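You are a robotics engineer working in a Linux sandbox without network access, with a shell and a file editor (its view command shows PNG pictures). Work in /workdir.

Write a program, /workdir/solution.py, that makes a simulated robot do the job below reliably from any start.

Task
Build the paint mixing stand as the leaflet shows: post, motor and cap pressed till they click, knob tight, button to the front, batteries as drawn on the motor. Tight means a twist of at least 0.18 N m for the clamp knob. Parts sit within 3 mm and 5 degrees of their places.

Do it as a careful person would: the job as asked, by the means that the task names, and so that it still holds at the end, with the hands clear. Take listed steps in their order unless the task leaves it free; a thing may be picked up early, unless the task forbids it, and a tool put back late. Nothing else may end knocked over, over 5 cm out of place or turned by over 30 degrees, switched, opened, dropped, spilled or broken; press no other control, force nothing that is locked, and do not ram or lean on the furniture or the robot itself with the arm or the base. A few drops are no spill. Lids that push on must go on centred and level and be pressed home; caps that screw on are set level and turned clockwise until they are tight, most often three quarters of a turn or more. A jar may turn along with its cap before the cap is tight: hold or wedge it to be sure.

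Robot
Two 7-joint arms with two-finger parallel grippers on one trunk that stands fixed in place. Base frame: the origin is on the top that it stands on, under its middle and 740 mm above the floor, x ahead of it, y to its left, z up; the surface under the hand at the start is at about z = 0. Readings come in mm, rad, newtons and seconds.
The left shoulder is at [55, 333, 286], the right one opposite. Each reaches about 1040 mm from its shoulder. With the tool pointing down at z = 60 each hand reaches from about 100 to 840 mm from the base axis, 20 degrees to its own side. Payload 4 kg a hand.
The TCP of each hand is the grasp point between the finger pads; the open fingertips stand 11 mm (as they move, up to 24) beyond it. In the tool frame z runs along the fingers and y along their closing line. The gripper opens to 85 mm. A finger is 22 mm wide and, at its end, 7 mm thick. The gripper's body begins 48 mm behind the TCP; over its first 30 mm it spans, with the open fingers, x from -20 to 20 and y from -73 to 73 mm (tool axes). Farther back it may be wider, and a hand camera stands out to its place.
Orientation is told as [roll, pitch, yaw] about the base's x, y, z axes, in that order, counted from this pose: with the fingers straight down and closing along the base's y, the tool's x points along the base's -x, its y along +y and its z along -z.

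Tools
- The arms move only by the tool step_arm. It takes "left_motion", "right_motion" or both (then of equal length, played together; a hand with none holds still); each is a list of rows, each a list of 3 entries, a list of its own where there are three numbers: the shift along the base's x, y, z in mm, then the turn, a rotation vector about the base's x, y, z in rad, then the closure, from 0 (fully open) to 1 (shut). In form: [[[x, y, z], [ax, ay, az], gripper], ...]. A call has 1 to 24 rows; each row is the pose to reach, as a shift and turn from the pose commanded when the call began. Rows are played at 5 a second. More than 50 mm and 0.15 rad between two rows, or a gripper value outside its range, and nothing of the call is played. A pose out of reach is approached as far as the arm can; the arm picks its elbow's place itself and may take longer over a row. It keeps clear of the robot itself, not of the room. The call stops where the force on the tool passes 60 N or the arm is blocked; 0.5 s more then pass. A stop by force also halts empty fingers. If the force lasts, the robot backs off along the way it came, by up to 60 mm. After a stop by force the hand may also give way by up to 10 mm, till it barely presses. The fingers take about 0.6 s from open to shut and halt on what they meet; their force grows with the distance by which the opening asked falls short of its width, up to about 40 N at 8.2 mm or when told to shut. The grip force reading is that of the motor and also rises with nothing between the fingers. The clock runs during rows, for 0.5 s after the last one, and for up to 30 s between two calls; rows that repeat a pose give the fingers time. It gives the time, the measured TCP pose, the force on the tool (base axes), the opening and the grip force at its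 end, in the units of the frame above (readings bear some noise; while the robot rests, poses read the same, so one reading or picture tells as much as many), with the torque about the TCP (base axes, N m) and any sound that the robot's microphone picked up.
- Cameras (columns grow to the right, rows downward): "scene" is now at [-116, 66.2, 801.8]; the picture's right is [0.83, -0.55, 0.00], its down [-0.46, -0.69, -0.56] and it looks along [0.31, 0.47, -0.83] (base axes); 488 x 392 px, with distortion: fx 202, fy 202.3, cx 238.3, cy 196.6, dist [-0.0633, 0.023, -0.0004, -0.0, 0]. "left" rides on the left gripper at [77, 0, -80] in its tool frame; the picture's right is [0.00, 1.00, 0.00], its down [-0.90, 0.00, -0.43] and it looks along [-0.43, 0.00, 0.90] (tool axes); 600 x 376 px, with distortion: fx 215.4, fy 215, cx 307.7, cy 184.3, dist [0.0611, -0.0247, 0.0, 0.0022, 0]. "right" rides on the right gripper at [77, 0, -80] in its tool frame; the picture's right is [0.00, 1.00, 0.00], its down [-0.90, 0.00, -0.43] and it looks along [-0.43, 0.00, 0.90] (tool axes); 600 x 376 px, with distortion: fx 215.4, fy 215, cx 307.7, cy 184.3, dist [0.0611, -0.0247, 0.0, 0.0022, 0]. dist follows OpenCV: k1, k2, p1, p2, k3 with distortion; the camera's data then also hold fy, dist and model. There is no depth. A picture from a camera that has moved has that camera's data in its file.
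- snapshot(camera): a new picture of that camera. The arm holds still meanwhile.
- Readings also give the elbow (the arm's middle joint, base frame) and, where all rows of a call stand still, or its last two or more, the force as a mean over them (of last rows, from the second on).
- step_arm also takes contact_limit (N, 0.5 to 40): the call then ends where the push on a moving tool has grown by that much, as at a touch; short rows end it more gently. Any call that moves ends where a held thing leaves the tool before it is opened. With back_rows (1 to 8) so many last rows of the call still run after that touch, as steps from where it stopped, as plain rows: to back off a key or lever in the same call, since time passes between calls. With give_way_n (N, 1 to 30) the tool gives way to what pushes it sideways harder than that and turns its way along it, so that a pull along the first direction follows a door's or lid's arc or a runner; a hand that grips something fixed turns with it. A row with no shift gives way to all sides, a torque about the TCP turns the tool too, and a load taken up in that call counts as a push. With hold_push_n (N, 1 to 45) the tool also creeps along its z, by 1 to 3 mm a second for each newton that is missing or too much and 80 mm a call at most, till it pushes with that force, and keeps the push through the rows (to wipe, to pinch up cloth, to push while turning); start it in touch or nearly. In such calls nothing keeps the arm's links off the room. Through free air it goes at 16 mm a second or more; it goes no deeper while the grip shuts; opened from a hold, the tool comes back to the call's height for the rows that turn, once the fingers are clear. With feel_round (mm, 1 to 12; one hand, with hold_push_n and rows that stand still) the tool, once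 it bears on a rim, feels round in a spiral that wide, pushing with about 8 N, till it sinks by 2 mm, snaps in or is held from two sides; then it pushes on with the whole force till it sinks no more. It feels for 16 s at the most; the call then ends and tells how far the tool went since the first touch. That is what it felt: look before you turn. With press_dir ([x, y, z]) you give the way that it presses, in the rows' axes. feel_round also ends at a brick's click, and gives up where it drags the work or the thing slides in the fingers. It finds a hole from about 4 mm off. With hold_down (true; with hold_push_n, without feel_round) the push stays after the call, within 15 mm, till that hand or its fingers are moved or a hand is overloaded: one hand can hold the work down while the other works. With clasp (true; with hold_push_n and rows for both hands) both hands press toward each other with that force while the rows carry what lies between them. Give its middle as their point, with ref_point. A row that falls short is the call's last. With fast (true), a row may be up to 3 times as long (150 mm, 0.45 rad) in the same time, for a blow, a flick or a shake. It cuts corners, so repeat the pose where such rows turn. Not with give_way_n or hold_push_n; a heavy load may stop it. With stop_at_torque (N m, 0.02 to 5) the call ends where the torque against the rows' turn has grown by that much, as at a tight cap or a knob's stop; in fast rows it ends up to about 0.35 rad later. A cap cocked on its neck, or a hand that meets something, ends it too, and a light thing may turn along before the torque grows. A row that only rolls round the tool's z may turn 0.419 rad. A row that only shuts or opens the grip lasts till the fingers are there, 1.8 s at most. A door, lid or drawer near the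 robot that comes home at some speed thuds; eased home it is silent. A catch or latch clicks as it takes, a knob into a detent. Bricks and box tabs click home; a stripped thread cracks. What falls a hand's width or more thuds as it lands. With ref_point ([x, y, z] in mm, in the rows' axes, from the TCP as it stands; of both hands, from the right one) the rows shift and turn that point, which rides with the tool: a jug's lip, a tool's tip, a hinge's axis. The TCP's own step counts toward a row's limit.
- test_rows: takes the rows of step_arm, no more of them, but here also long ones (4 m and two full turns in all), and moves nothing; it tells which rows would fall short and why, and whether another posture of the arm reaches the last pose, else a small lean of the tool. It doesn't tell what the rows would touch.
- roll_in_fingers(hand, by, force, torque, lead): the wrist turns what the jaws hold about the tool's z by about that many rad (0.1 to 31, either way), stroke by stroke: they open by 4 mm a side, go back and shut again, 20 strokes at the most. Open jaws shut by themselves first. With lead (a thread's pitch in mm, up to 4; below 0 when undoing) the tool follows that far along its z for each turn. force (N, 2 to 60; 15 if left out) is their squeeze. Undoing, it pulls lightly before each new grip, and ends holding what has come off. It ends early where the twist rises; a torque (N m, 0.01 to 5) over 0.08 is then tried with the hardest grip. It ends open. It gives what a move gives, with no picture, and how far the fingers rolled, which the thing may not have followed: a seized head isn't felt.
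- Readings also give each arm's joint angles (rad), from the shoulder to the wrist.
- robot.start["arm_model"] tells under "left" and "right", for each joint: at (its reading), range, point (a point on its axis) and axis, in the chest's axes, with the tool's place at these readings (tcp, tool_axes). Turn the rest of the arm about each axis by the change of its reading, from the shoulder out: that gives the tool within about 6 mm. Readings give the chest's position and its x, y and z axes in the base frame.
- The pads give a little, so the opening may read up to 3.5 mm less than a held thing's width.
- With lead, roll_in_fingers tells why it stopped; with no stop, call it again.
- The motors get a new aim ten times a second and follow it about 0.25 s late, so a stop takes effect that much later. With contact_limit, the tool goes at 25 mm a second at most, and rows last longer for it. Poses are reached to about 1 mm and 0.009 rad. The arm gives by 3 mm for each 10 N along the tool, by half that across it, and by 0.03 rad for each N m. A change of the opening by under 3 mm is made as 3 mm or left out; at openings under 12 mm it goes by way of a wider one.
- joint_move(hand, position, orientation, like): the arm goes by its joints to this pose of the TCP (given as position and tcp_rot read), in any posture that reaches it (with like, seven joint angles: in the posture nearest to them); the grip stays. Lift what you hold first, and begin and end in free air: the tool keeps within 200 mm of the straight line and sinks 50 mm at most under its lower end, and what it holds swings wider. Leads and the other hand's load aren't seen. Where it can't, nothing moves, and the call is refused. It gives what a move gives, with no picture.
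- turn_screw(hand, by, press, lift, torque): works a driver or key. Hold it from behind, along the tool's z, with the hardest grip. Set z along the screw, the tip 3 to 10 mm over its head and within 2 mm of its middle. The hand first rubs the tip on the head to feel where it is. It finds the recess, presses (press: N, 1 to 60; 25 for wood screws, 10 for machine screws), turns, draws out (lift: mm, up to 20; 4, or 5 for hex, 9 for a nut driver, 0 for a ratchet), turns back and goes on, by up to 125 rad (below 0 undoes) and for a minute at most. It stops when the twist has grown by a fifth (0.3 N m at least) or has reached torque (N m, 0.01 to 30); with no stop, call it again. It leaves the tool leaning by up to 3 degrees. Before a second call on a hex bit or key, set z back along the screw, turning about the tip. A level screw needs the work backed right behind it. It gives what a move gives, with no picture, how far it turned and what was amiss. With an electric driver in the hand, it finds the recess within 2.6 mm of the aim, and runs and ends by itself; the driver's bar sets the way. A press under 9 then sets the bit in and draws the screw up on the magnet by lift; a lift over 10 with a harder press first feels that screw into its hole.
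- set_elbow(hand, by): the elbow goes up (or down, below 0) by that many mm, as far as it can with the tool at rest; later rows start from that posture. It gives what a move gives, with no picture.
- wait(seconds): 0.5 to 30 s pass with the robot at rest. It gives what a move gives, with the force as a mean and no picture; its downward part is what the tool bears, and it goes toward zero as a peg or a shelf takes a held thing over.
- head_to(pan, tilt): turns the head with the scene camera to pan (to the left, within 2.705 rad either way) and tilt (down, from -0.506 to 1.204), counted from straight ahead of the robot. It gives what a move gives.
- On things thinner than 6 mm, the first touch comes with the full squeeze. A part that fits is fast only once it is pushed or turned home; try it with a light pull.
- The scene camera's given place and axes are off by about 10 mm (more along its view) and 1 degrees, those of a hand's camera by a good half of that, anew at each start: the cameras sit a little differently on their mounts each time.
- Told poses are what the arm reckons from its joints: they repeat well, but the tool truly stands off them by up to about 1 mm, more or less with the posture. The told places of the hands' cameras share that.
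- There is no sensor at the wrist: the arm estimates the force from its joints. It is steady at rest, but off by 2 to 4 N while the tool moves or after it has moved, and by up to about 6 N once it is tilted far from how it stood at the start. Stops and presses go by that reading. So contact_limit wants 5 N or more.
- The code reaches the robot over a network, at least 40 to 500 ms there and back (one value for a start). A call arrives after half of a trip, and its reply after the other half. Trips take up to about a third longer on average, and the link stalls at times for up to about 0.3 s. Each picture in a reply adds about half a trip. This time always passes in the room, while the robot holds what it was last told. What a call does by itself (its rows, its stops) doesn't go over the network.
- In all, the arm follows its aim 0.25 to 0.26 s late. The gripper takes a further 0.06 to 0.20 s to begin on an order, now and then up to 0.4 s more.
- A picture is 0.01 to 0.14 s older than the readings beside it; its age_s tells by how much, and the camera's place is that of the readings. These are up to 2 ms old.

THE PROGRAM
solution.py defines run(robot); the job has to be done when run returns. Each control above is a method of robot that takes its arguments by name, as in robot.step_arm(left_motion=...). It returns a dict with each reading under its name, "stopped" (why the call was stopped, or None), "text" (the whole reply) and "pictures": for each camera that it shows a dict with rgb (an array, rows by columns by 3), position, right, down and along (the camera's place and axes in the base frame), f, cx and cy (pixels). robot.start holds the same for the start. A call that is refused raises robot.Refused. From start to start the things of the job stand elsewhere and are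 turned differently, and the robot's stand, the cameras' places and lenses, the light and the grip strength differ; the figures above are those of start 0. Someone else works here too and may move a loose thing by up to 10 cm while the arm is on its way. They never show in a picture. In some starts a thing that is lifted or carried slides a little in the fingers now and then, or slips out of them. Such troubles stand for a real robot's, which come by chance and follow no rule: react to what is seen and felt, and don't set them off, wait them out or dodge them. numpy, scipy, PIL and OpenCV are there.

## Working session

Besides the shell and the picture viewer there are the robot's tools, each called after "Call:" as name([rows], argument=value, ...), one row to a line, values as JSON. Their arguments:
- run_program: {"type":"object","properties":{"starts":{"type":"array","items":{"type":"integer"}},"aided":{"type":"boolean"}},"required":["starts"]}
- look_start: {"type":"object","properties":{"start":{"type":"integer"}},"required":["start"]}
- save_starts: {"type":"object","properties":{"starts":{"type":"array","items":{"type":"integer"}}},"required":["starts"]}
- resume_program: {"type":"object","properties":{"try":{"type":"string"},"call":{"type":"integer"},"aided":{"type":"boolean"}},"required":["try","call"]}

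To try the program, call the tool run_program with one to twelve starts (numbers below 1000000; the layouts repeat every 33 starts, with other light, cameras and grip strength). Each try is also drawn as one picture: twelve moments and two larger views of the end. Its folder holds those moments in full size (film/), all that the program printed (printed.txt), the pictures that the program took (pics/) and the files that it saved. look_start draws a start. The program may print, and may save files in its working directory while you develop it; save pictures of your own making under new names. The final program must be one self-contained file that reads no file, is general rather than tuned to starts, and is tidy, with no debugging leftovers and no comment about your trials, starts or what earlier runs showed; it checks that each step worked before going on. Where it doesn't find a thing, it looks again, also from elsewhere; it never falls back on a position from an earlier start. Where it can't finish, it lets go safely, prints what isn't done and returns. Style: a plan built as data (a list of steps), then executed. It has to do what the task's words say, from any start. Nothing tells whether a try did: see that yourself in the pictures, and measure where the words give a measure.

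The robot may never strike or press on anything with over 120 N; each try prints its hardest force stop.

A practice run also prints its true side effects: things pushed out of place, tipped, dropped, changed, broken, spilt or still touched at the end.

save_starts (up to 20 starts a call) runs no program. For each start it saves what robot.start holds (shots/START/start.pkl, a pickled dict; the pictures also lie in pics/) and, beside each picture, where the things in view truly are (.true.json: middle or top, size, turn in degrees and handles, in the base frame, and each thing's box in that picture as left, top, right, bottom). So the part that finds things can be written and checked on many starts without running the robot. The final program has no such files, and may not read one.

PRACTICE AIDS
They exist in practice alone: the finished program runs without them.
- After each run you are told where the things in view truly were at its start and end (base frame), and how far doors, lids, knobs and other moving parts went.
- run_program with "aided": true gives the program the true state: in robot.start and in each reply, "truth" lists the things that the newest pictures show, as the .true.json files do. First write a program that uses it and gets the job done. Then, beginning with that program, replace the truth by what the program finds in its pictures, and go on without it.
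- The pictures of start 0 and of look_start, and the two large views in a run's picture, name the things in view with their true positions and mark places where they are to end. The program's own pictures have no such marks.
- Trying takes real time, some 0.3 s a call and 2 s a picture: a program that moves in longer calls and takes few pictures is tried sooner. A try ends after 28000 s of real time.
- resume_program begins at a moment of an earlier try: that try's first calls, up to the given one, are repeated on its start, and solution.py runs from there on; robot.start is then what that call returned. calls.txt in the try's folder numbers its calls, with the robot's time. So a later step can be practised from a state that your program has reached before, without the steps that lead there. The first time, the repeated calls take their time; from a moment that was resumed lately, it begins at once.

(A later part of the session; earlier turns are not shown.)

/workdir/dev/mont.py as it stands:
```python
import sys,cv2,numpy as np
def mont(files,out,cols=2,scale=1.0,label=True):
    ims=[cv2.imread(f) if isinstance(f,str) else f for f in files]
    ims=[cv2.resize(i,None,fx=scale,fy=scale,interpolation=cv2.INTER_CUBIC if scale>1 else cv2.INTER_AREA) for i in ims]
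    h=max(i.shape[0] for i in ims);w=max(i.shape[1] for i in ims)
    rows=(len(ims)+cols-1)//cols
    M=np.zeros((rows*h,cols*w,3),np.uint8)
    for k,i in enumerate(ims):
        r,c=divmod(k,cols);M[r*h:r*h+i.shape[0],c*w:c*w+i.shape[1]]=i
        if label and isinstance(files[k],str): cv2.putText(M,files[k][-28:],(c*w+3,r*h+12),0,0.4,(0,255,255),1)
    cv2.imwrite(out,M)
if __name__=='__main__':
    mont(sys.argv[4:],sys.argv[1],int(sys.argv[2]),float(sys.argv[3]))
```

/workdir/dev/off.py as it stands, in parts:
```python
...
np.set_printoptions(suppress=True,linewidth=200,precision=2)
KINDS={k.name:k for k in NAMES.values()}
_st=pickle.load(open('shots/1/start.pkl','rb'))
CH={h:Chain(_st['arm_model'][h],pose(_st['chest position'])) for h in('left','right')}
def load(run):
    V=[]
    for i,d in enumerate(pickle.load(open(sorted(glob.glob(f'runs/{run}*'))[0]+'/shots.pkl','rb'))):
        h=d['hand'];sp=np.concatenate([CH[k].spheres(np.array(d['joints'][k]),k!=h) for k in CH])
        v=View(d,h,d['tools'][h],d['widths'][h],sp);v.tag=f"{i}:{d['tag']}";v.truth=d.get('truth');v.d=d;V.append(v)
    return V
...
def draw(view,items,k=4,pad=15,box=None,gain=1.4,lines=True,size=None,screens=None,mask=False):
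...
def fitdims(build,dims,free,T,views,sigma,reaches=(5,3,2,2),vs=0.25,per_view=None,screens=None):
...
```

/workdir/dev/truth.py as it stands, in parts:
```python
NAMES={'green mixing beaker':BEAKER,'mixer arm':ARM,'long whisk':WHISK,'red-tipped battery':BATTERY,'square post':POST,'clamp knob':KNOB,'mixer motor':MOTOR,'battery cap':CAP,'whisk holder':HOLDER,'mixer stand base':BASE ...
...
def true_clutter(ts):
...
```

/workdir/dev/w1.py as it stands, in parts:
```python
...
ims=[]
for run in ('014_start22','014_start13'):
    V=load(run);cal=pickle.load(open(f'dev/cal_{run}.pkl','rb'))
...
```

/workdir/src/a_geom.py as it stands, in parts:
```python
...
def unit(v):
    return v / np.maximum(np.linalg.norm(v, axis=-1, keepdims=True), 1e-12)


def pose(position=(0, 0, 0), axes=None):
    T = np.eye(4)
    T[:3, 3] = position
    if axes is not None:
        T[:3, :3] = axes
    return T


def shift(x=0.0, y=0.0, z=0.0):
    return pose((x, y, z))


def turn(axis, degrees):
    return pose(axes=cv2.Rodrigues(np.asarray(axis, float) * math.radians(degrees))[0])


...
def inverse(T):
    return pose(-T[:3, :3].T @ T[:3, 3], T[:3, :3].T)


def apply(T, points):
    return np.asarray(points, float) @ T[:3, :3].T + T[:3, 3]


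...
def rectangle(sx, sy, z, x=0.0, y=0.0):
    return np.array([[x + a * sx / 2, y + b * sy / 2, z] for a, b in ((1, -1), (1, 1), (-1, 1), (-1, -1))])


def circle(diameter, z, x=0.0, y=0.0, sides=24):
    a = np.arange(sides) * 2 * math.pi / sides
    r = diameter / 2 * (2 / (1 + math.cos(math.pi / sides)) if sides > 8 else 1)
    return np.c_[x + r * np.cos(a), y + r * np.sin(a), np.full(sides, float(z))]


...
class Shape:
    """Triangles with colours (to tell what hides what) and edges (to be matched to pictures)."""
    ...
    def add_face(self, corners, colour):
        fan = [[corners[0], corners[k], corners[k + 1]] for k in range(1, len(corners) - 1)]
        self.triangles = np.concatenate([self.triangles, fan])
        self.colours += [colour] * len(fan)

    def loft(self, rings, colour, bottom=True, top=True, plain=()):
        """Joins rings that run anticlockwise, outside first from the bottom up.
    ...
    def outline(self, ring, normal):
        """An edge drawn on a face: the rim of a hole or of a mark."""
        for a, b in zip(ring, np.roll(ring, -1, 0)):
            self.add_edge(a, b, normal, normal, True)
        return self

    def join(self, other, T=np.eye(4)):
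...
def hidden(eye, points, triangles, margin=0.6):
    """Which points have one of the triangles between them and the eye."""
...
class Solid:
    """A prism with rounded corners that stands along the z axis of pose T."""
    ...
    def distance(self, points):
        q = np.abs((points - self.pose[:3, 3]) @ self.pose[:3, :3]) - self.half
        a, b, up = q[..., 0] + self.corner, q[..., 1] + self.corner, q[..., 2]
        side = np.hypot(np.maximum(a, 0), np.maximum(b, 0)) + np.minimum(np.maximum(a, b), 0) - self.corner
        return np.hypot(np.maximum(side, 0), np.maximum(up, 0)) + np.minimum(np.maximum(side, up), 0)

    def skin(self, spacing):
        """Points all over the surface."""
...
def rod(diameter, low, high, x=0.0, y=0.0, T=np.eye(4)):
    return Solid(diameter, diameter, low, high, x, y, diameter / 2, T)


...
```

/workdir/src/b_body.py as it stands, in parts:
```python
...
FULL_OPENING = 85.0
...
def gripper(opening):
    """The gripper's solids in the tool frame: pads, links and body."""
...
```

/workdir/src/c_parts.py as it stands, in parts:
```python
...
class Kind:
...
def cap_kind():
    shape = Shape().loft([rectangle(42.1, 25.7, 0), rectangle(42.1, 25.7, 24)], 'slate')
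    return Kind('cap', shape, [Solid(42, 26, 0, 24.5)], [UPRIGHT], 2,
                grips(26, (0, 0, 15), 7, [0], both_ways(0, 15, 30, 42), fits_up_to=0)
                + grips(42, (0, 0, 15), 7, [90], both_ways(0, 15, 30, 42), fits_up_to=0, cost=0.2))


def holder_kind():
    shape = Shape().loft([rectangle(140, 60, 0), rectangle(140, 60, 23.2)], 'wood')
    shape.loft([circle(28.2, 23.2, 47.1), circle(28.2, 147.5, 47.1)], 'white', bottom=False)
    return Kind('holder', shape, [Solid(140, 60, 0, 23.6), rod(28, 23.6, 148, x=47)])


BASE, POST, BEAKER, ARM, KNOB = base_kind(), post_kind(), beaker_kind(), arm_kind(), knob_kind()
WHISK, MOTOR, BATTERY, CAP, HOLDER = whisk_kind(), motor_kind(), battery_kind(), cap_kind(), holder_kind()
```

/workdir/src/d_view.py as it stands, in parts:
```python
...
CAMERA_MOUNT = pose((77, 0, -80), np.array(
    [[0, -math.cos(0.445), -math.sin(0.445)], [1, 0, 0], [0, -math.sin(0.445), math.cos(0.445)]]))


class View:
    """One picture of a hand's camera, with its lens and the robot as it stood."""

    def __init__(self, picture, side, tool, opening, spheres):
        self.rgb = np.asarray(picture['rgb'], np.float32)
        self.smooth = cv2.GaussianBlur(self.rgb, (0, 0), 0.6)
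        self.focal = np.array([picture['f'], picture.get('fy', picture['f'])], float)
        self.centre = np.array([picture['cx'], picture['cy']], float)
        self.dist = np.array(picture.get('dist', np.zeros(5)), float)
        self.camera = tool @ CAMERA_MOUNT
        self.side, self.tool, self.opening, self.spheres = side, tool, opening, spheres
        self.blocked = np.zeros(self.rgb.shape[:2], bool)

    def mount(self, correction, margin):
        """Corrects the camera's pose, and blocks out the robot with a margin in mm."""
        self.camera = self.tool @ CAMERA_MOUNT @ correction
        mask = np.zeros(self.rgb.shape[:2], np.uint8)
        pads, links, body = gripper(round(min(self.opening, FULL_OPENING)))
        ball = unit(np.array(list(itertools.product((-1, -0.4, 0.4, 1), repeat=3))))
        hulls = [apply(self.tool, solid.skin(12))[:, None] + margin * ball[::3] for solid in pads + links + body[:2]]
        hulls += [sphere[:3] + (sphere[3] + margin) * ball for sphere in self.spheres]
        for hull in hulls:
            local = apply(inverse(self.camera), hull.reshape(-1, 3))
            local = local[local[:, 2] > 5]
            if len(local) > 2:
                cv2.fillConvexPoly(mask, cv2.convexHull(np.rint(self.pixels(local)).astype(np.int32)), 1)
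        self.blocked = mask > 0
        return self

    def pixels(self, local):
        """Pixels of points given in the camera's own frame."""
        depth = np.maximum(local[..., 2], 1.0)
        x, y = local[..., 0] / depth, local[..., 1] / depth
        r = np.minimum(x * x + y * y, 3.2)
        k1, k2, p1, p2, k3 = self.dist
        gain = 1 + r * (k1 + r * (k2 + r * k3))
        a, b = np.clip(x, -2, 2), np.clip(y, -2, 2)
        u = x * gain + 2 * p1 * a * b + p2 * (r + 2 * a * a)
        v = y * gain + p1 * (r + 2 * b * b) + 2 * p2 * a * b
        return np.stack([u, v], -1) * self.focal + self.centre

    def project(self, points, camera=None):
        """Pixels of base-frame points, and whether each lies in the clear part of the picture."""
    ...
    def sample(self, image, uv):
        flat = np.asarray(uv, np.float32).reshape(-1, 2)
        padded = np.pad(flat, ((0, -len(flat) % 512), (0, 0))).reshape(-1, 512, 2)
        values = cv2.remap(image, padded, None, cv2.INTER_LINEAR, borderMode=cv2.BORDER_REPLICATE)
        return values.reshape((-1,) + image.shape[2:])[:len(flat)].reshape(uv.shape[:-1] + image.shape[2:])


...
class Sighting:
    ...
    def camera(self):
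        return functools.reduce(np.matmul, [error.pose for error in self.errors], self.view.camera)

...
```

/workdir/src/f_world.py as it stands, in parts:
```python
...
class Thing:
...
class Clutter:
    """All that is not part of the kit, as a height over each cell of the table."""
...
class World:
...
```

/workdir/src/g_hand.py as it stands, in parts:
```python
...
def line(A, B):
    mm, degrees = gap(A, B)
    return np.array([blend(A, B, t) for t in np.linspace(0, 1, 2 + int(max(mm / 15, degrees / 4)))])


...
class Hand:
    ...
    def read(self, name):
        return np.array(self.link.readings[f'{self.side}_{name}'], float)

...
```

View /workdir/dev/m.png

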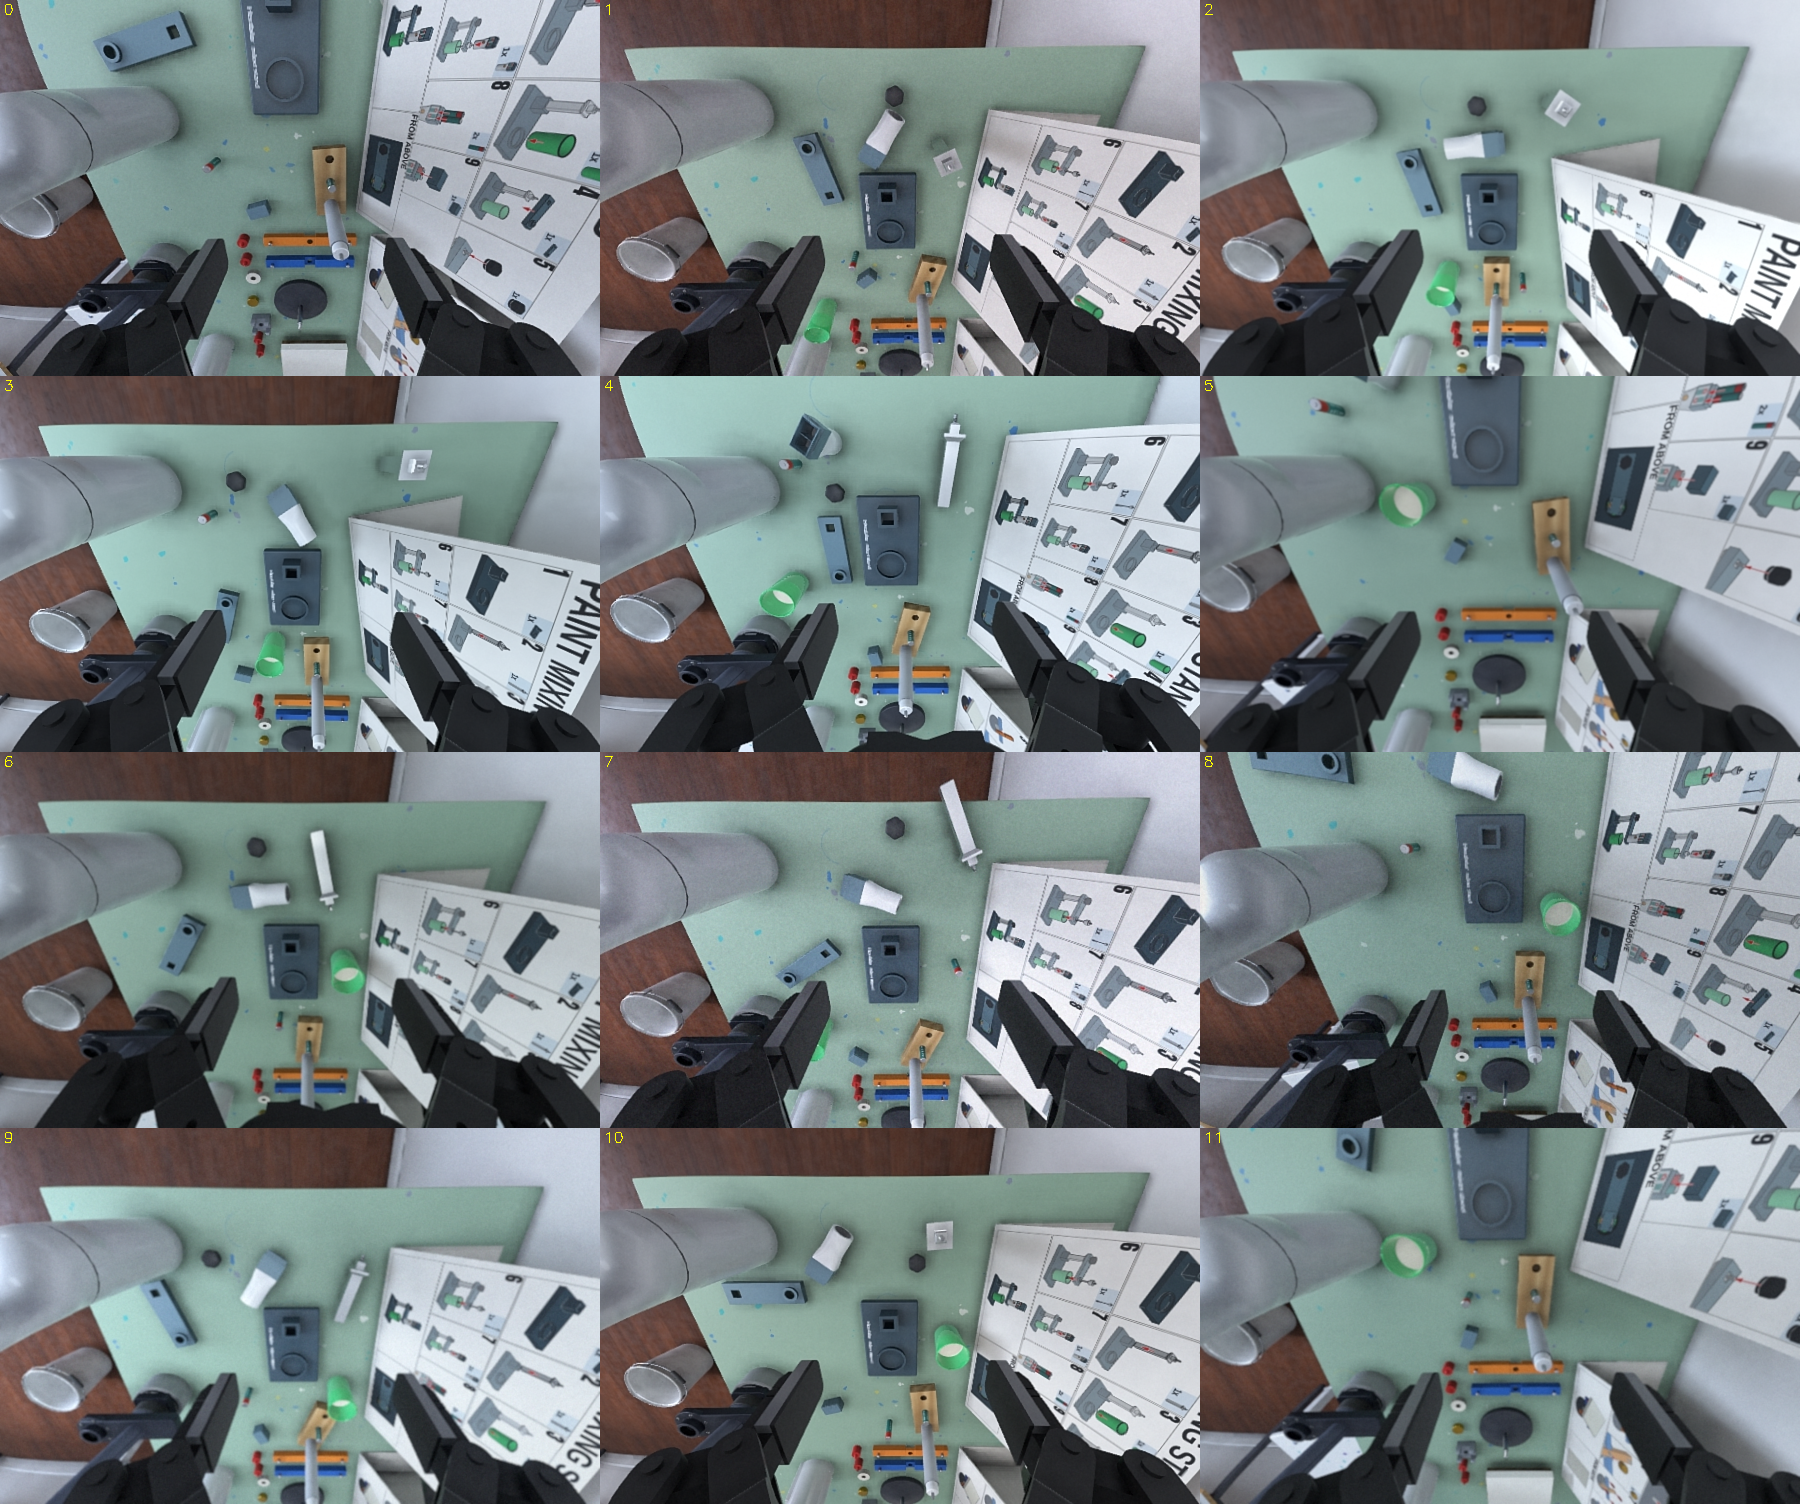

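```bash
cd /workdir && cat > dev/k2.py <<'E'
exec(open('dev/off.py').read())
import collections
rng=np.random.default_rng(0)
def feats(v):
    L=np.log(v.smooth+6);return np.dstack([L.mean(2),L[...,0]-L[...,1],L[...,2]-L[...,1]])
D=collections.defaultdict(list);TB=[]
for s in range(12):
    run=f'016_start{s}';V=load(run);m,ts=pickle.load(open(f'dev/cal_{run}.pkl','rb'));ts=[Thing(KINDS[k],T) for k,T in ts]
    allt=list({(t['name'],tuple(t['centre'])):t for v in V for t in v.truth}.values());cl=true_clutter(allt)
    B=[t for t in ts if t.kind is BASE][0].pose
    cells=Clutter.cells();P=np.dstack([cells,0*cells[...,0]])[cl.bare&(cells[...,0]>100)&(cells[...,0]<430)]
    P=P[World(ts,cl).distance(P+[0,0,20],30)>15]
    tri=np.concatenate([apply(t.pose,t.kind.shape.triangles) for t in ts])
    for v in V:
        v.mount(m[v.side],3);F=feats(v);uv,seen=v.project(P)
        if seen.sum()<100: continue
        f=v.sample(F,uv[seen]);tb=np.median(f,0);TB.append(tb);D['table'].append((f-tb)[::10])
        for t in ts:
            sh=t.kind.shape;T=sh.triangles;n=np.cross(T[:,1]-T[:,0],T[:,2]-T[:,0]);a=np.linalg.norm(n,axis=1);k=rng.choice(len(T),200,p=a/a.sum())
            w=rng.dirichlet([1,1,1],200);p=apply(t.pose,np.einsum('ij,ijk->ik',w,T[k]));nn=unit(n[k])@t.pose[:3,:3].T
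            uv,seen=v.project(p);e=unit(v.camera[:3,3]-p);seen&=(np.einsum('ij,ij->i',nn,e)>0.3)&(e[:,2]>.6)
            if seen.any(): seen[seen]=~hidden(v.camera[:3,3],p[seen],tri,1.5)
            if not seen.any(): continue
            f=v.sample(F,uv[seen])-tb;c=np.array(sh.colours)[k][seen];up=nn[seen,2]>.7
            for cc in set(c):
                for u in(0,1): D[f"{t.kind.name} {cc} {'top' if u else 'side'}"].append(f[(c==cc)&(up==u)])
print('table abs',np.percentile(TB,[0,5,50,95,100],axis=0).T)
for k in sorted(D):
    f=np.concatenate(D[k])
    if len(f)>30: print(f'{k:24s}{len(f):6d}',*np.percentile(f,[5,25,50,75,95],axis=0).T)
pickle.dump({k:np.concatenate(v) for k,v in D.items()},open('/tmp/col.pkl','wb'))
E
python dev/k2.py
```

```text
table abs [[ 4.74  4.85  4.99  5.16  5.29]
 [-0.28 -0.23 -0.2  -0.14 -0.12]
 [-0.09 -0.08 -0.05 -0.02 -0.01]]
arm slate side            2036 [-1.14 -0.95 -0.76 -0.52 -0.15] [-0.16 -0.12 -0.09 -0.06  0.14] [0.04 0.1  0.14 0.18 0.23]
arm slate top             7936 [-0.88 -0.23 -0.13 -0.07  0.05] [-0.09 -0.05 -0.03 -0.01  0.12] [0.12 0.18 0.2  0.21 0.23]
base navy side            2476 [-2.12 -1.33 -1.1  -0.91 -0.56] [-0.19 -0.13 -0.09 -0.06 -0.02] [0.08 0.18 0.23 0.27 0.32]
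base navy top            11291 [-0.83 -0.65 -0.56 -0.48 -0.24] [-0.06 -0.03 -0.01  0.01  0.06] [0.15 0.19 0.21 0.22 0.24]
battery red side          1990 [-0.98 -0.82 -0.65 -0.41 -0.1 ] [0.28 0.44 0.62 0.88 1.17] [-0.02  0.01  0.03  0.06  0.09]
battery steel top         2925 [-0.24 -0.09  0.03  0.16  0.43] [0.08 0.13 0.16 0.19 0.26] [0.02 0.06 0.09 0.11 0.13]
battery teal side         9725 [-1.04 -0.79 -0.64 -0.48 -0.25] [-0.51 -0.29 -0.17 -0.    0.19] [-0.12 -0.01  0.02  0.04  0.08]
beaker green side         4970 [-0.47 -0.38 -0.3  -0.15  0.18] [-0.65 -0.52 -0.4  -0.29  0.07] [-0.36 -0.31 -0.25 -0.19 -0.03]
beaker green top           151 [-0.32 -0.21 -0.09  0.02  0.2 ] [-0.58 -0.41 -0.31 -0.15  0.01] [-0.31 -0.24 -0.2  -0.14 -0.07]
beaker paint top           721 [0.15 0.23 0.29 0.35 0.57] [0.07 0.16 0.17 0.18 0.19] [-0.04  0.01  0.02  0.03  0.06]
cap slate side            3098 [-1.05 -0.89 -0.7  -0.5  -0.27] [-0.13 -0.11 -0.09 -0.07 -0.03] [0.05 0.1  0.14 0.18 0.22]
cap slate top             3968 [-0.29 -0.2  -0.16 -0.11 -0.03] [-0.07 -0.05 -0.04 -0.02  0.01] [0.12 0.18 0.2  0.21 0.22]
holder white side         1413 [-0.48 -0.21 -0.09  0.12  0.24] [0.09 0.11 0.12 0.15 0.23] [0.03 0.09 0.12 0.15 0.17]
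holder white top            42 [-0.24 -0.12 -0.01  0.1   0.21] [0.07 0.1  0.12 0.13 0.13] [0.07 0.11 0.12 0.15 0.18]
holder wood side          1703 [-0.93 -0.77 -0.59 -0.35 -0.12] [0.16 0.26 0.31 0.33 0.35] [-0.28 -0.24 -0.2  -0.17 -0.1 ]
holder wood top           4738 [-0.49 -0.23 -0.13 -0.05  0.04] [0.25 0.32 0.34 0.36 0.39] [-0.26 -0.23 -0.21 -0.18 -0.1 ]
knob black side           2536 [-1.73 -1.45 -1.24 -0.98 -0.64] [-0.07 -0.02  0.01  0.04  0.09] [0.   0.03 0.07 0.11 0.15]
knob black top            4991 [-1.03 -0.92 -0.82 -0.7  -0.42] [0.02 0.06 0.11 0.13 0.15] [0.05 0.11 0.14 0.15 0.17]
motor slate side          1363 [-1.15 -0.86 -0.67 -0.52 -0.01] [-0.14 -0.11 -0.09 -0.05  0.04] [0.08 0.13 0.16 0.19 0.23]
motor slate top           2062 [-0.85 -0.24 -0.18 -0.12  0.04] [-0.08 -0.05 -0.04 -0.02  0.05] [0.14 0.18 0.2  0.21 0.23]
motor white side          2590 [-0.72 -0.25 -0.01  0.16  0.34] [0.05 0.08 0.11 0.13 0.15] [0.06 0.09 0.11 0.13 0.15]
motor white top           2019 [0.25 0.34 0.39 0.43 0.49] [0.12 0.14 0.15 0.16 0.17] [0.06 0.1  0.11 0.12 0.14]
post steel side           2593 [-0.47 -0.3  -0.21 -0.12  0.06] [-0.04 -0.02 -0.    0.03  0.14] [-0.02 -0.01  0.01  0.04  0.12]
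post steel top             574 [-0.15  0.01  0.13  0.23  0.41] [0.1  0.13 0.14 0.15 0.18] [0.06 0.1  0.11 0.12 0.14]
table                    22018 [-0.22 -0.06 -0.    0.05  0.13] [-0.02 -0.01  0.    0.01  0.03] [-0.02 -0.01  0.    0.01  0.05]
whisk steel side           145 [-0.2  -0.11 -0.03  0.06  0.19] [0.1  0.12 0.12 0.13 0.15] [0.1  0.12 0.13 0.13 0.15]
whisk steel top             50 [-0.32 -0.1   0.05  0.19  0.3 ] [-0.12  0.07  0.1   0.13  0.16] [0.04 0.07 0.1  0.12 0.42]
whisk white side          1015 [-0.03  0.1   0.24  0.37  0.45] [0.11 0.13 0.13 0.14 0.16] [0.07 0.1  0.12 0.14 0.16]
whisk white top            878 [0.12 0.24 0.31 0.35 0.41] [0.11 0.13 0.14 0.15 0.16] [0.08 0.11 0.12 0.13 0.13]
```

```bash
cd /workdir && cat > dev/k3.py <<'E'
exec(open('dev/off.py').read())
ims=[]
for run in ['014_start22','014_start13','016_start4','016_start5','016_start11']:
    V=load(run);m,ts=pickle.load(open(f'dev/cal_{run}.pkl','rb'))[:2] if run[:3]=='016' else (None,None)
    if m is None:
        m=V[-1].d['mounts'];ts=None
    c=[]
    for v in V:
        v.mount(m[v.side],1)
        T=[T for k,T,*_ in (ts or v.d['things']) if k=='motor']
        if not T: continue
        T=T[0];e=apply(inverse(T),v.camera[:3,3])-[0,-13,70];uv,seen=v.project(apply(T,[[0,-13,78],[0,-17,45]]))
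        if seen.all() and e[1]<0: c.append((-e[1]/np.linalg.norm(e)**2,v,T))
    for q,v,T in sorted(c,key=lambda a:-a[0])[:3]:
        x,z=np.meshgrid(np.arange(-25,25,.2),np.arange(110,-5,-.2));y=np.interp(z,[0,33,63.8,64],[-18,-18.2,-13.6,-12.9])
        im=v.sample(v.rgb,v.project(apply(T,np.dstack([x,y,z])))[0]).astype(np.uint8)[:,:,::-1].copy()
        for zz in range(0,110,10): cv2.line(im,(0,int((110-zz)*5)),(12,int((110-zz)*5)),(0,255,255));cv2.putText(im,str(zz),(13,int((110-zz)*5)+4),0,.35,(0,255,255))
        for xx in range(-20,21,10): cv2.line(im,(int((xx+25)*5),0),(int((xx+25)*5),25),(0,255,255))
        cv2.putText(im,run[4:]+' '+v.tag[:6],(40,565),0,.45,(255,255,255));ims.append(im)
mont(ims,'dev/m.png',8)
E
python dev/k3.py; python - <<'E'
import pickle,numpy as np
exec(open('/workdir/dev/off.py').read())
for s in (0,3,8):
    run=f'016_start{s}';V=load(run);m,ts=pickle.load(open(f'dev/cal_{run}.pkl','rb'))
    B=[T for k,T in ts if k=='base'][0]
    x,y=np.meshgrid(np.arange(110,430,5),np.arange(-300,250,5)+B[1,3]);P=np.dstack([x,y,0*x]).reshape(-1,3)
    out=[]
    for v in V:
        v.mount(m[v.side],3);L=np.log(v.smooth+6);F=np.dstack([L.mean(2),L[...,0]-L[...,1],L[...,2]-L[...,1]]);uv,seen=v.project(P)
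        if seen.sum()>300: out.append(v.side[0]+str(np.median(v.sample(F,uv[seen]),0)))
    print(s,*out)
E
```

```text
0 r[ 4.83 -0.19 -0.05] r[ 4.82 -0.19 -0.05] r[ 4.88 -0.19 -0.06] r[ 4.94 -0.2  -0.06] r[ 4.94 -0.19 -0.06] r[ 4.86 -0.19 -0.06] l[ 4.91 -0.2  -0.05] l[ 4.89 -0.2  -0.05] l[ 4.91 -0.19 -0.04] l[ 4.93 -0.18 -0.03] l[ 5.01 -0.19 -0.04] l[ 4.84 -0.19 -0.04] l[ 4.87 -0.19 -0.04] l[ 4.89 -0.2  -0.05] l[ 4.96 -0.2  -0.05] l[ 4.92 -0.19 -0.03] l[ 4.83 -0.2  -0.05] r[ 4.82 -0.19 -0.06] r[ 4.76 -0.19 -0.05] r[ 4.88 -0.2  -0.06]
3 r[ 4.81 -0.19 -0.08] r[ 4.87 -0.19 -0.07] r[ 4.92 -0.2  -0.08] r[ 4.86 -0.2  -0.08] r[ 4.87 -0.2  -0.09] r[ 4.88 -0.2  -0.09] l[ 4.82 -0.23 -0.06] l[ 4.94 -0.22 -0.05] l[ 4.86 -0.22 -0.05] l[ 4.9  -0.21 -0.05] l[ 4.91 -0.22 -0.05] l[ 4.95 -0.21 -0.05] l[ 4.93 -0.22 -0.05] l[ 5.09 -0.22 -0.06] l[ 4.89 -0.22 -0.06] l[ 4.88 -0.22 -0.04] l[ 4.94 -0.22 -0.06] r[ 4.83 -0.2  -0.08] r[ 4.83 -0.21 -0.09] r[ 4.89 -0.2  -0.08]
8 r[ 5.06 -0.19 -0.04] r[ 5.16 -0.18 -0.02] r[ 5.09 -0.2  -0.04] r[ 5.25 -0.19 -0.04] r[ 5.01 -0.2  -0.04] r[ 5.11 -0.2  -0.04] l[ 4.99 -0.2  -0.05] l[ 4.96 -0.2  -0.05] l[ 4.98 -0.19 -0.04] l[ 4.96 -0.18 -0.04] l[ 5.06 -0.19 -0.05] l[ 4.97 -0.19 -0.04] l[ 4.86 -0.2  -0.05] l[ 5.   -0.2  -0.05] l[ 4.97 -0.2  -0.05] l[ 5.04 -0.19 -0.03] l[ 5.02 -0.2  -0.05] r[ 5.09 -0.19 -0.04] r[ 5.09 -0.2  -0.04] r[ 5.1  -0.19 -0.03]
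```

View /workdir/dev/m.png

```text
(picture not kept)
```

```bash
cd /workdir && ls src dev/cal_016* | head -30 && grep -n "def motor_kind" -A12 src/c_parts.py
```

```text
dev/cal_016_start0.pkl
dev/cal_016_start1.pkl
dev/cal_016_start10.pkl
dev/cal_016_start11.pkl
dev/cal_016_start2.pkl
dev/cal_016_start3.pkl
dev/cal_016_start4.pkl
dev/cal_016_start5.pkl
dev/cal_016_start6.pkl
dev/cal_016_start7.pkl
dev/cal_016_start8.pkl
dev/cal_016_start9.pkl

src:
a_geom.py
b_body.py
c_parts.py
d_view.py
e_kin.py
f_world.py
g_hand.py
h_plan.py
i_see.py
y_job.py
119:def motor_kind():
120-    shape = Shape().loft([circle(36.1, 0), circle(36.4, 33.3), squircle(40.8, 27.2, 63.9, 8)], 'white',
121-                         top=False, plain=(1, 2)).outline(circle(27.7, 0), -Z)
122-    shape.loft([rectangle(41.7, 25.7, 63.9), rectangle(41.7, 25.7, 93.1)], 'slate')
123-    shape.loft([rectangle(36.2, 20.2, 93.1), rectangle(36.2, 20.2, 102.1)], 'slate', bottom=False)
124-    solids = [rod(36, 0, 40), Solid(40, 33, 40, 64, corner=12), Solid(42, 26, 64, 94), Solid(37.4, 22, 94, 102)]
125-    return Kind('motor', shape, solids, [UPRIGHT, turn(X, 99.2)], 1,
126-                grips(42, (0, 0, 80), 10, [90, -90], both_ways(0, 15, 30), fits_up_to=0)
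127-                + grips(42, (0, 0, 77), 11, [90, -90], both_ways(45, 57, 70), fits_up_to=0)
128-                + grips(42, (0, 0, 77), 7, [90, -90], both_ways(85, 100, 115, 130), fits_up_to=0))
129-
130-
131-def battery_kind():
```

```bash
cd /workdir && cat > dev/k4.py <<'E'
exec(open('dev/off.py').read())
def build(w,y0,z0,y1,h,y2,wb):
    s=Shape()
    a=np.array([[w/2,y0,z0],[w/2,y1,h],[-w/2,y1,h],[-w/2,y0,z0]]);n=unit(np.cross(a[1]-a[0],a[2]-a[0]))
    s.add_face(a,'white');s.outline(a,n)
    return s
ims=[]
for s in (1,3,4,8):
    run=f'016_start{s}';V=load(run);m,ts=pickle.load(open(f'dev/cal_{run}.pkl','rb'))
    for v in V: v.mount(m[v.side],2)
    t=[t for v in V for t in v.truth if t['name']=='mixer leaflet'][0];T=shift(*t['centre'][:2])@turn(Z,t['yaw']);print(t)
    d,P,_=fitdims(build,dict(w=420,y0=-96,z0=0,y1=27,h=265,y2=96,wb=420),['w','y0','y1','h'],T,V,(1,1,.1,.01,.01,.6),(14,9,5,3,2))
    if s in(1,3): ims+=[draw(V[i],[(build(**d),P)],k=1,box=[0,0,600,376],gain=1) for i in (1,9,12)]
mont(ims,'dev/m.png',3)
E
python dev/k4.py
```

```text
{'name': 'mixer leaflet', 'centre': [554.0, 115.0, 133.0], 'size': [420.0, 193.0, 265.0], 'yaw': -94.0, 'tilt': 0, 'foot_top_z': [0.0, 265.0]}
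w=420.55(0.16) y0=-96.64(0.97) y1=31.18(0.97) h=241.02(0.18) support 0.70
  pose [554.2  115.59   0.66] yaw -93.80 lean 0.01
{'name': 'mixer leaflet', 'centre': [531.0, 90.0, 133.0], 'size': [420.0, 193.0, 265.0], 'yaw': -79.0, 'tilt': 0, 'foot_top_z': [0.0, 265.0]}
w=421.34(0.16) y0=-95.78(0.97) y1=36.31(0.97) h=240.24(0.14) support 0.75
  pose [531.47  89.69   0.93] yaw -79.43 lean 0.02
{'name': 'mixer leaflet', 'centre': [575.0, 192.0, 133.0], 'size': [420.0, 193.0, 265.0], 'yaw': -92.0, 'tilt': 0, 'foot_top_z': [0.0, 265.0]}
w=421.56(0.15) y0=-95.80(0.97) y1=33.69(0.97) h=229.56(0.22) support 0.82
  pose [575.39 193.4    1.52] yaw -91.61 lean 0.04
{'name': 'mixer leaflet', 'centre': [571.0, 290.0, 133.0], 'size': [420.0, 193.0, 265.0], 'yaw': -89.0, 'tilt': 0, 'foot_top_z': [0.0, 265.0]}
w=421.71(0.20) y0=-95.77(0.97) y1=34.06(0.97) h=249.06(0.18) support 0.68
  pose [571.33 289.47   0.84] yaw -88.50 lean 0.02
```

View /workdir/dev/m.png

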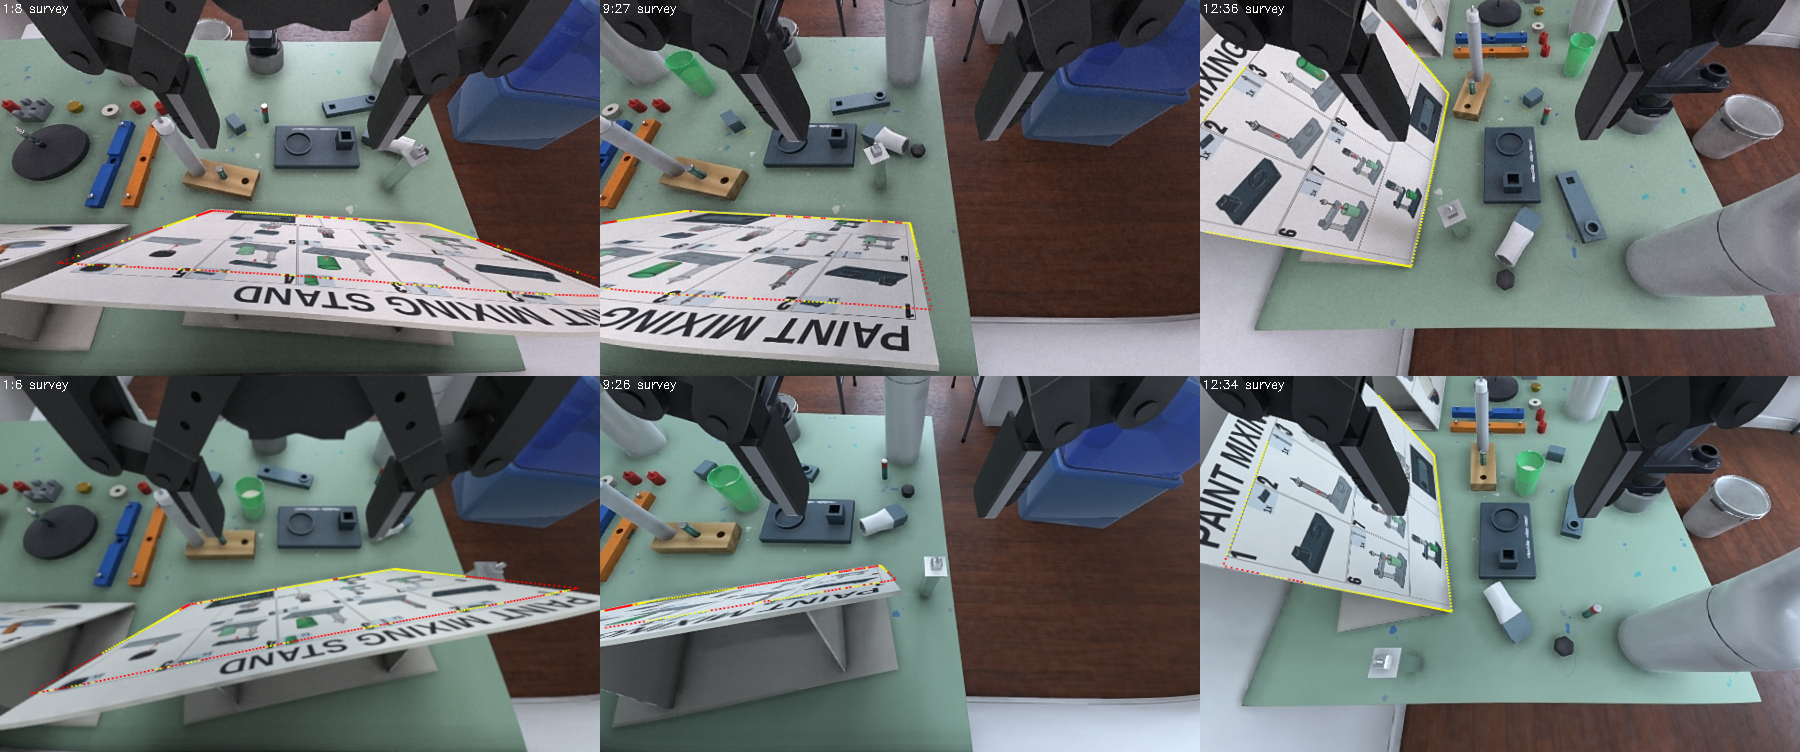

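```bash
cd /workdir && sed -i 's/y1=27,h=265/y1=56,h=265/; s/(14,9,5,3,2)/(9,5,3,2)/; s/;print(t)//' dev/k4.py && python dev/k4.py && python - <<'E'
import re
s=open('src/c_parts.py').read()
s=s.replace("'navy'","'slate'").replace("'paint'","'white'")
s=s.replace("""    solids = [rod(36, 0, 40), Solid(40, 33, 40, 64, corner=12)""","""    front = turn(X, 90)
    label = apply(front, rectangle(36.6, 25.4, 13.0, y=79.4))
    shape.add_face(label, 'white')
    shape.outline(label, -Y)
    for x in (-8.1, 8.1):
        shape.add_face(apply(front, rectangle(11, 23, 13.1, x, 80)), 'print')
    shape.join(Shape().loft([circle(11.5, z, y=47.5, sides=12) for z in (15, 19)], 'orange', bottom=False, plain=(0,)), front)
    solids = [rod(36, 0, 40), Solid(40, 33, 40, 64, corner=12)""")
s=s.replace("""BASE, POST, BEAKER, ARM, KNOB =""","""def leaflet_kind():
    board = shift(y=-96.3) @ turn(X, 60)
    face = apply(board, rectangle(421, 306, 0, y=153))
    shape = Shape().outline(face, board[:3, 2])
    shape.add_face(face, 'white')
    return Kind('leaflet', shape, [Solid(421, 306, -5, 0, y=153, T=board), Solid(421, 193, 0, 5),
                                   Solid(300, 300, -70, 0, y=150, T=board)])


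BASE, POST, BEAKER, ARM, KNOB =""")
s=s.replace("""cap_kind(), holder_kind()""","""cap_kind(), holder_kind()
LEAFLET = leaflet_kind()""")
open('src/c_parts.py','w').write(s)

s=open('src/d_view.py').read()
s=s.replace("""        self.rgb = np.asarray(picture['rgb'], np.float32)
        self.smooth = cv2.GaussianBlur(self.rgb, (0, 0), 0.6)
""","""        self.smooth = cv2.GaussianBlur(np.asarray(picture['rgb'], np.float32), (0, 0), 0.6)
""")
s=s.replace("""        self.blocked = np.zeros(self.rgb.shape[:2], bool)
""","""        self.blocked = np.zeros(self.smooth.shape[:2], bool)
        self.paints = None
""")
old=s[s.index("        mask = np.zeros(self.rgb.shape[:2], np.uint8)"):s.index("    def pixels")]
new='''        pads, links, body = gripper(round(min(self.opening, FULL_OPENING)))
        hulls = [apply(self.tool, solid.skin(12))[:, None] + margin * BALL[::3] for solid in pads + links + body[:2]]
        self.blocked = self.cover(hulls + [sphere[:3] + (sphere[3] + margin) * BALL for sphere in self.spheres])
        return self

    def cover(self, hulls):
        """The pixels in which convex bodies show, each given by points."""
        mask = np.zeros(self.smooth.shape[:2], np.uint8)
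        for hull in hulls:
            local = apply(inverse(self.camera), hull.reshape(-1, 3))
            local = local[local[:, 2] > 5]
            if len(local) > 2:
                cv2.fillConvexPoly(mask, cv2.convexHull(np.rint(self.pixels(local)).astype(np.int32)), 1)
        return mask > 0

'''
s=s.replace(old,new)
s=s.replace("""class View:""","""class View:""").replace("""-math.sin(0.445), math.cos(0.445)]]))
""","""-math.sin(0.445), math.cos(0.445)]]))
BALL = unit(np.array(list(itertools.product((-1, -0.4, 0.4, 1), repeat=3))))
""")
open('src/d_view.py','w').write(s)
s=open('dev/off.py').read()
s=s.replace("v.d=d;V.append(v)","v.d=d;v.rgb=d['rgb'].astype(np.float32) if RGB else None;V.append(v)").replace("def load(run):","RGB=True\ndef load(run):").replace("KINDS={k.name:k for k in NAMES.values()}","KINDS={k.name:k for k in [*NAMES.values(),LEAFLET]}")
open('dev/off.py','w').write(s)
E
```

```text
w=421.16(0.14) y0=-97.32(0.97) y1=55.55(0.97) h=266.86(0.24) support 0.88
  pose [553.98 115.21   1.13] yaw -93.87 lean 0.02
w=422.53(0.15) y0=-95.65(0.97) y1=56.53(0.97) h=264.23(0.18) support 0.88
  pose [531.21  89.38   1.4 ] yaw -79.50 lean 0.03
w=421.66(0.14) y0=-95.58(0.97) y1=54.17(0.98) h=263.89(0.34) support 0.92
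  pose [575.06 193.36   1.64] yaw -91.62 lean 0.04
w=422.13(0.17) y0=-96.21(0.97) y1=55.82(0.97) h=265.90(0.24) support 0.88
  pose [571.05 290.31   1.54] yaw -88.48 lean 0.03
```

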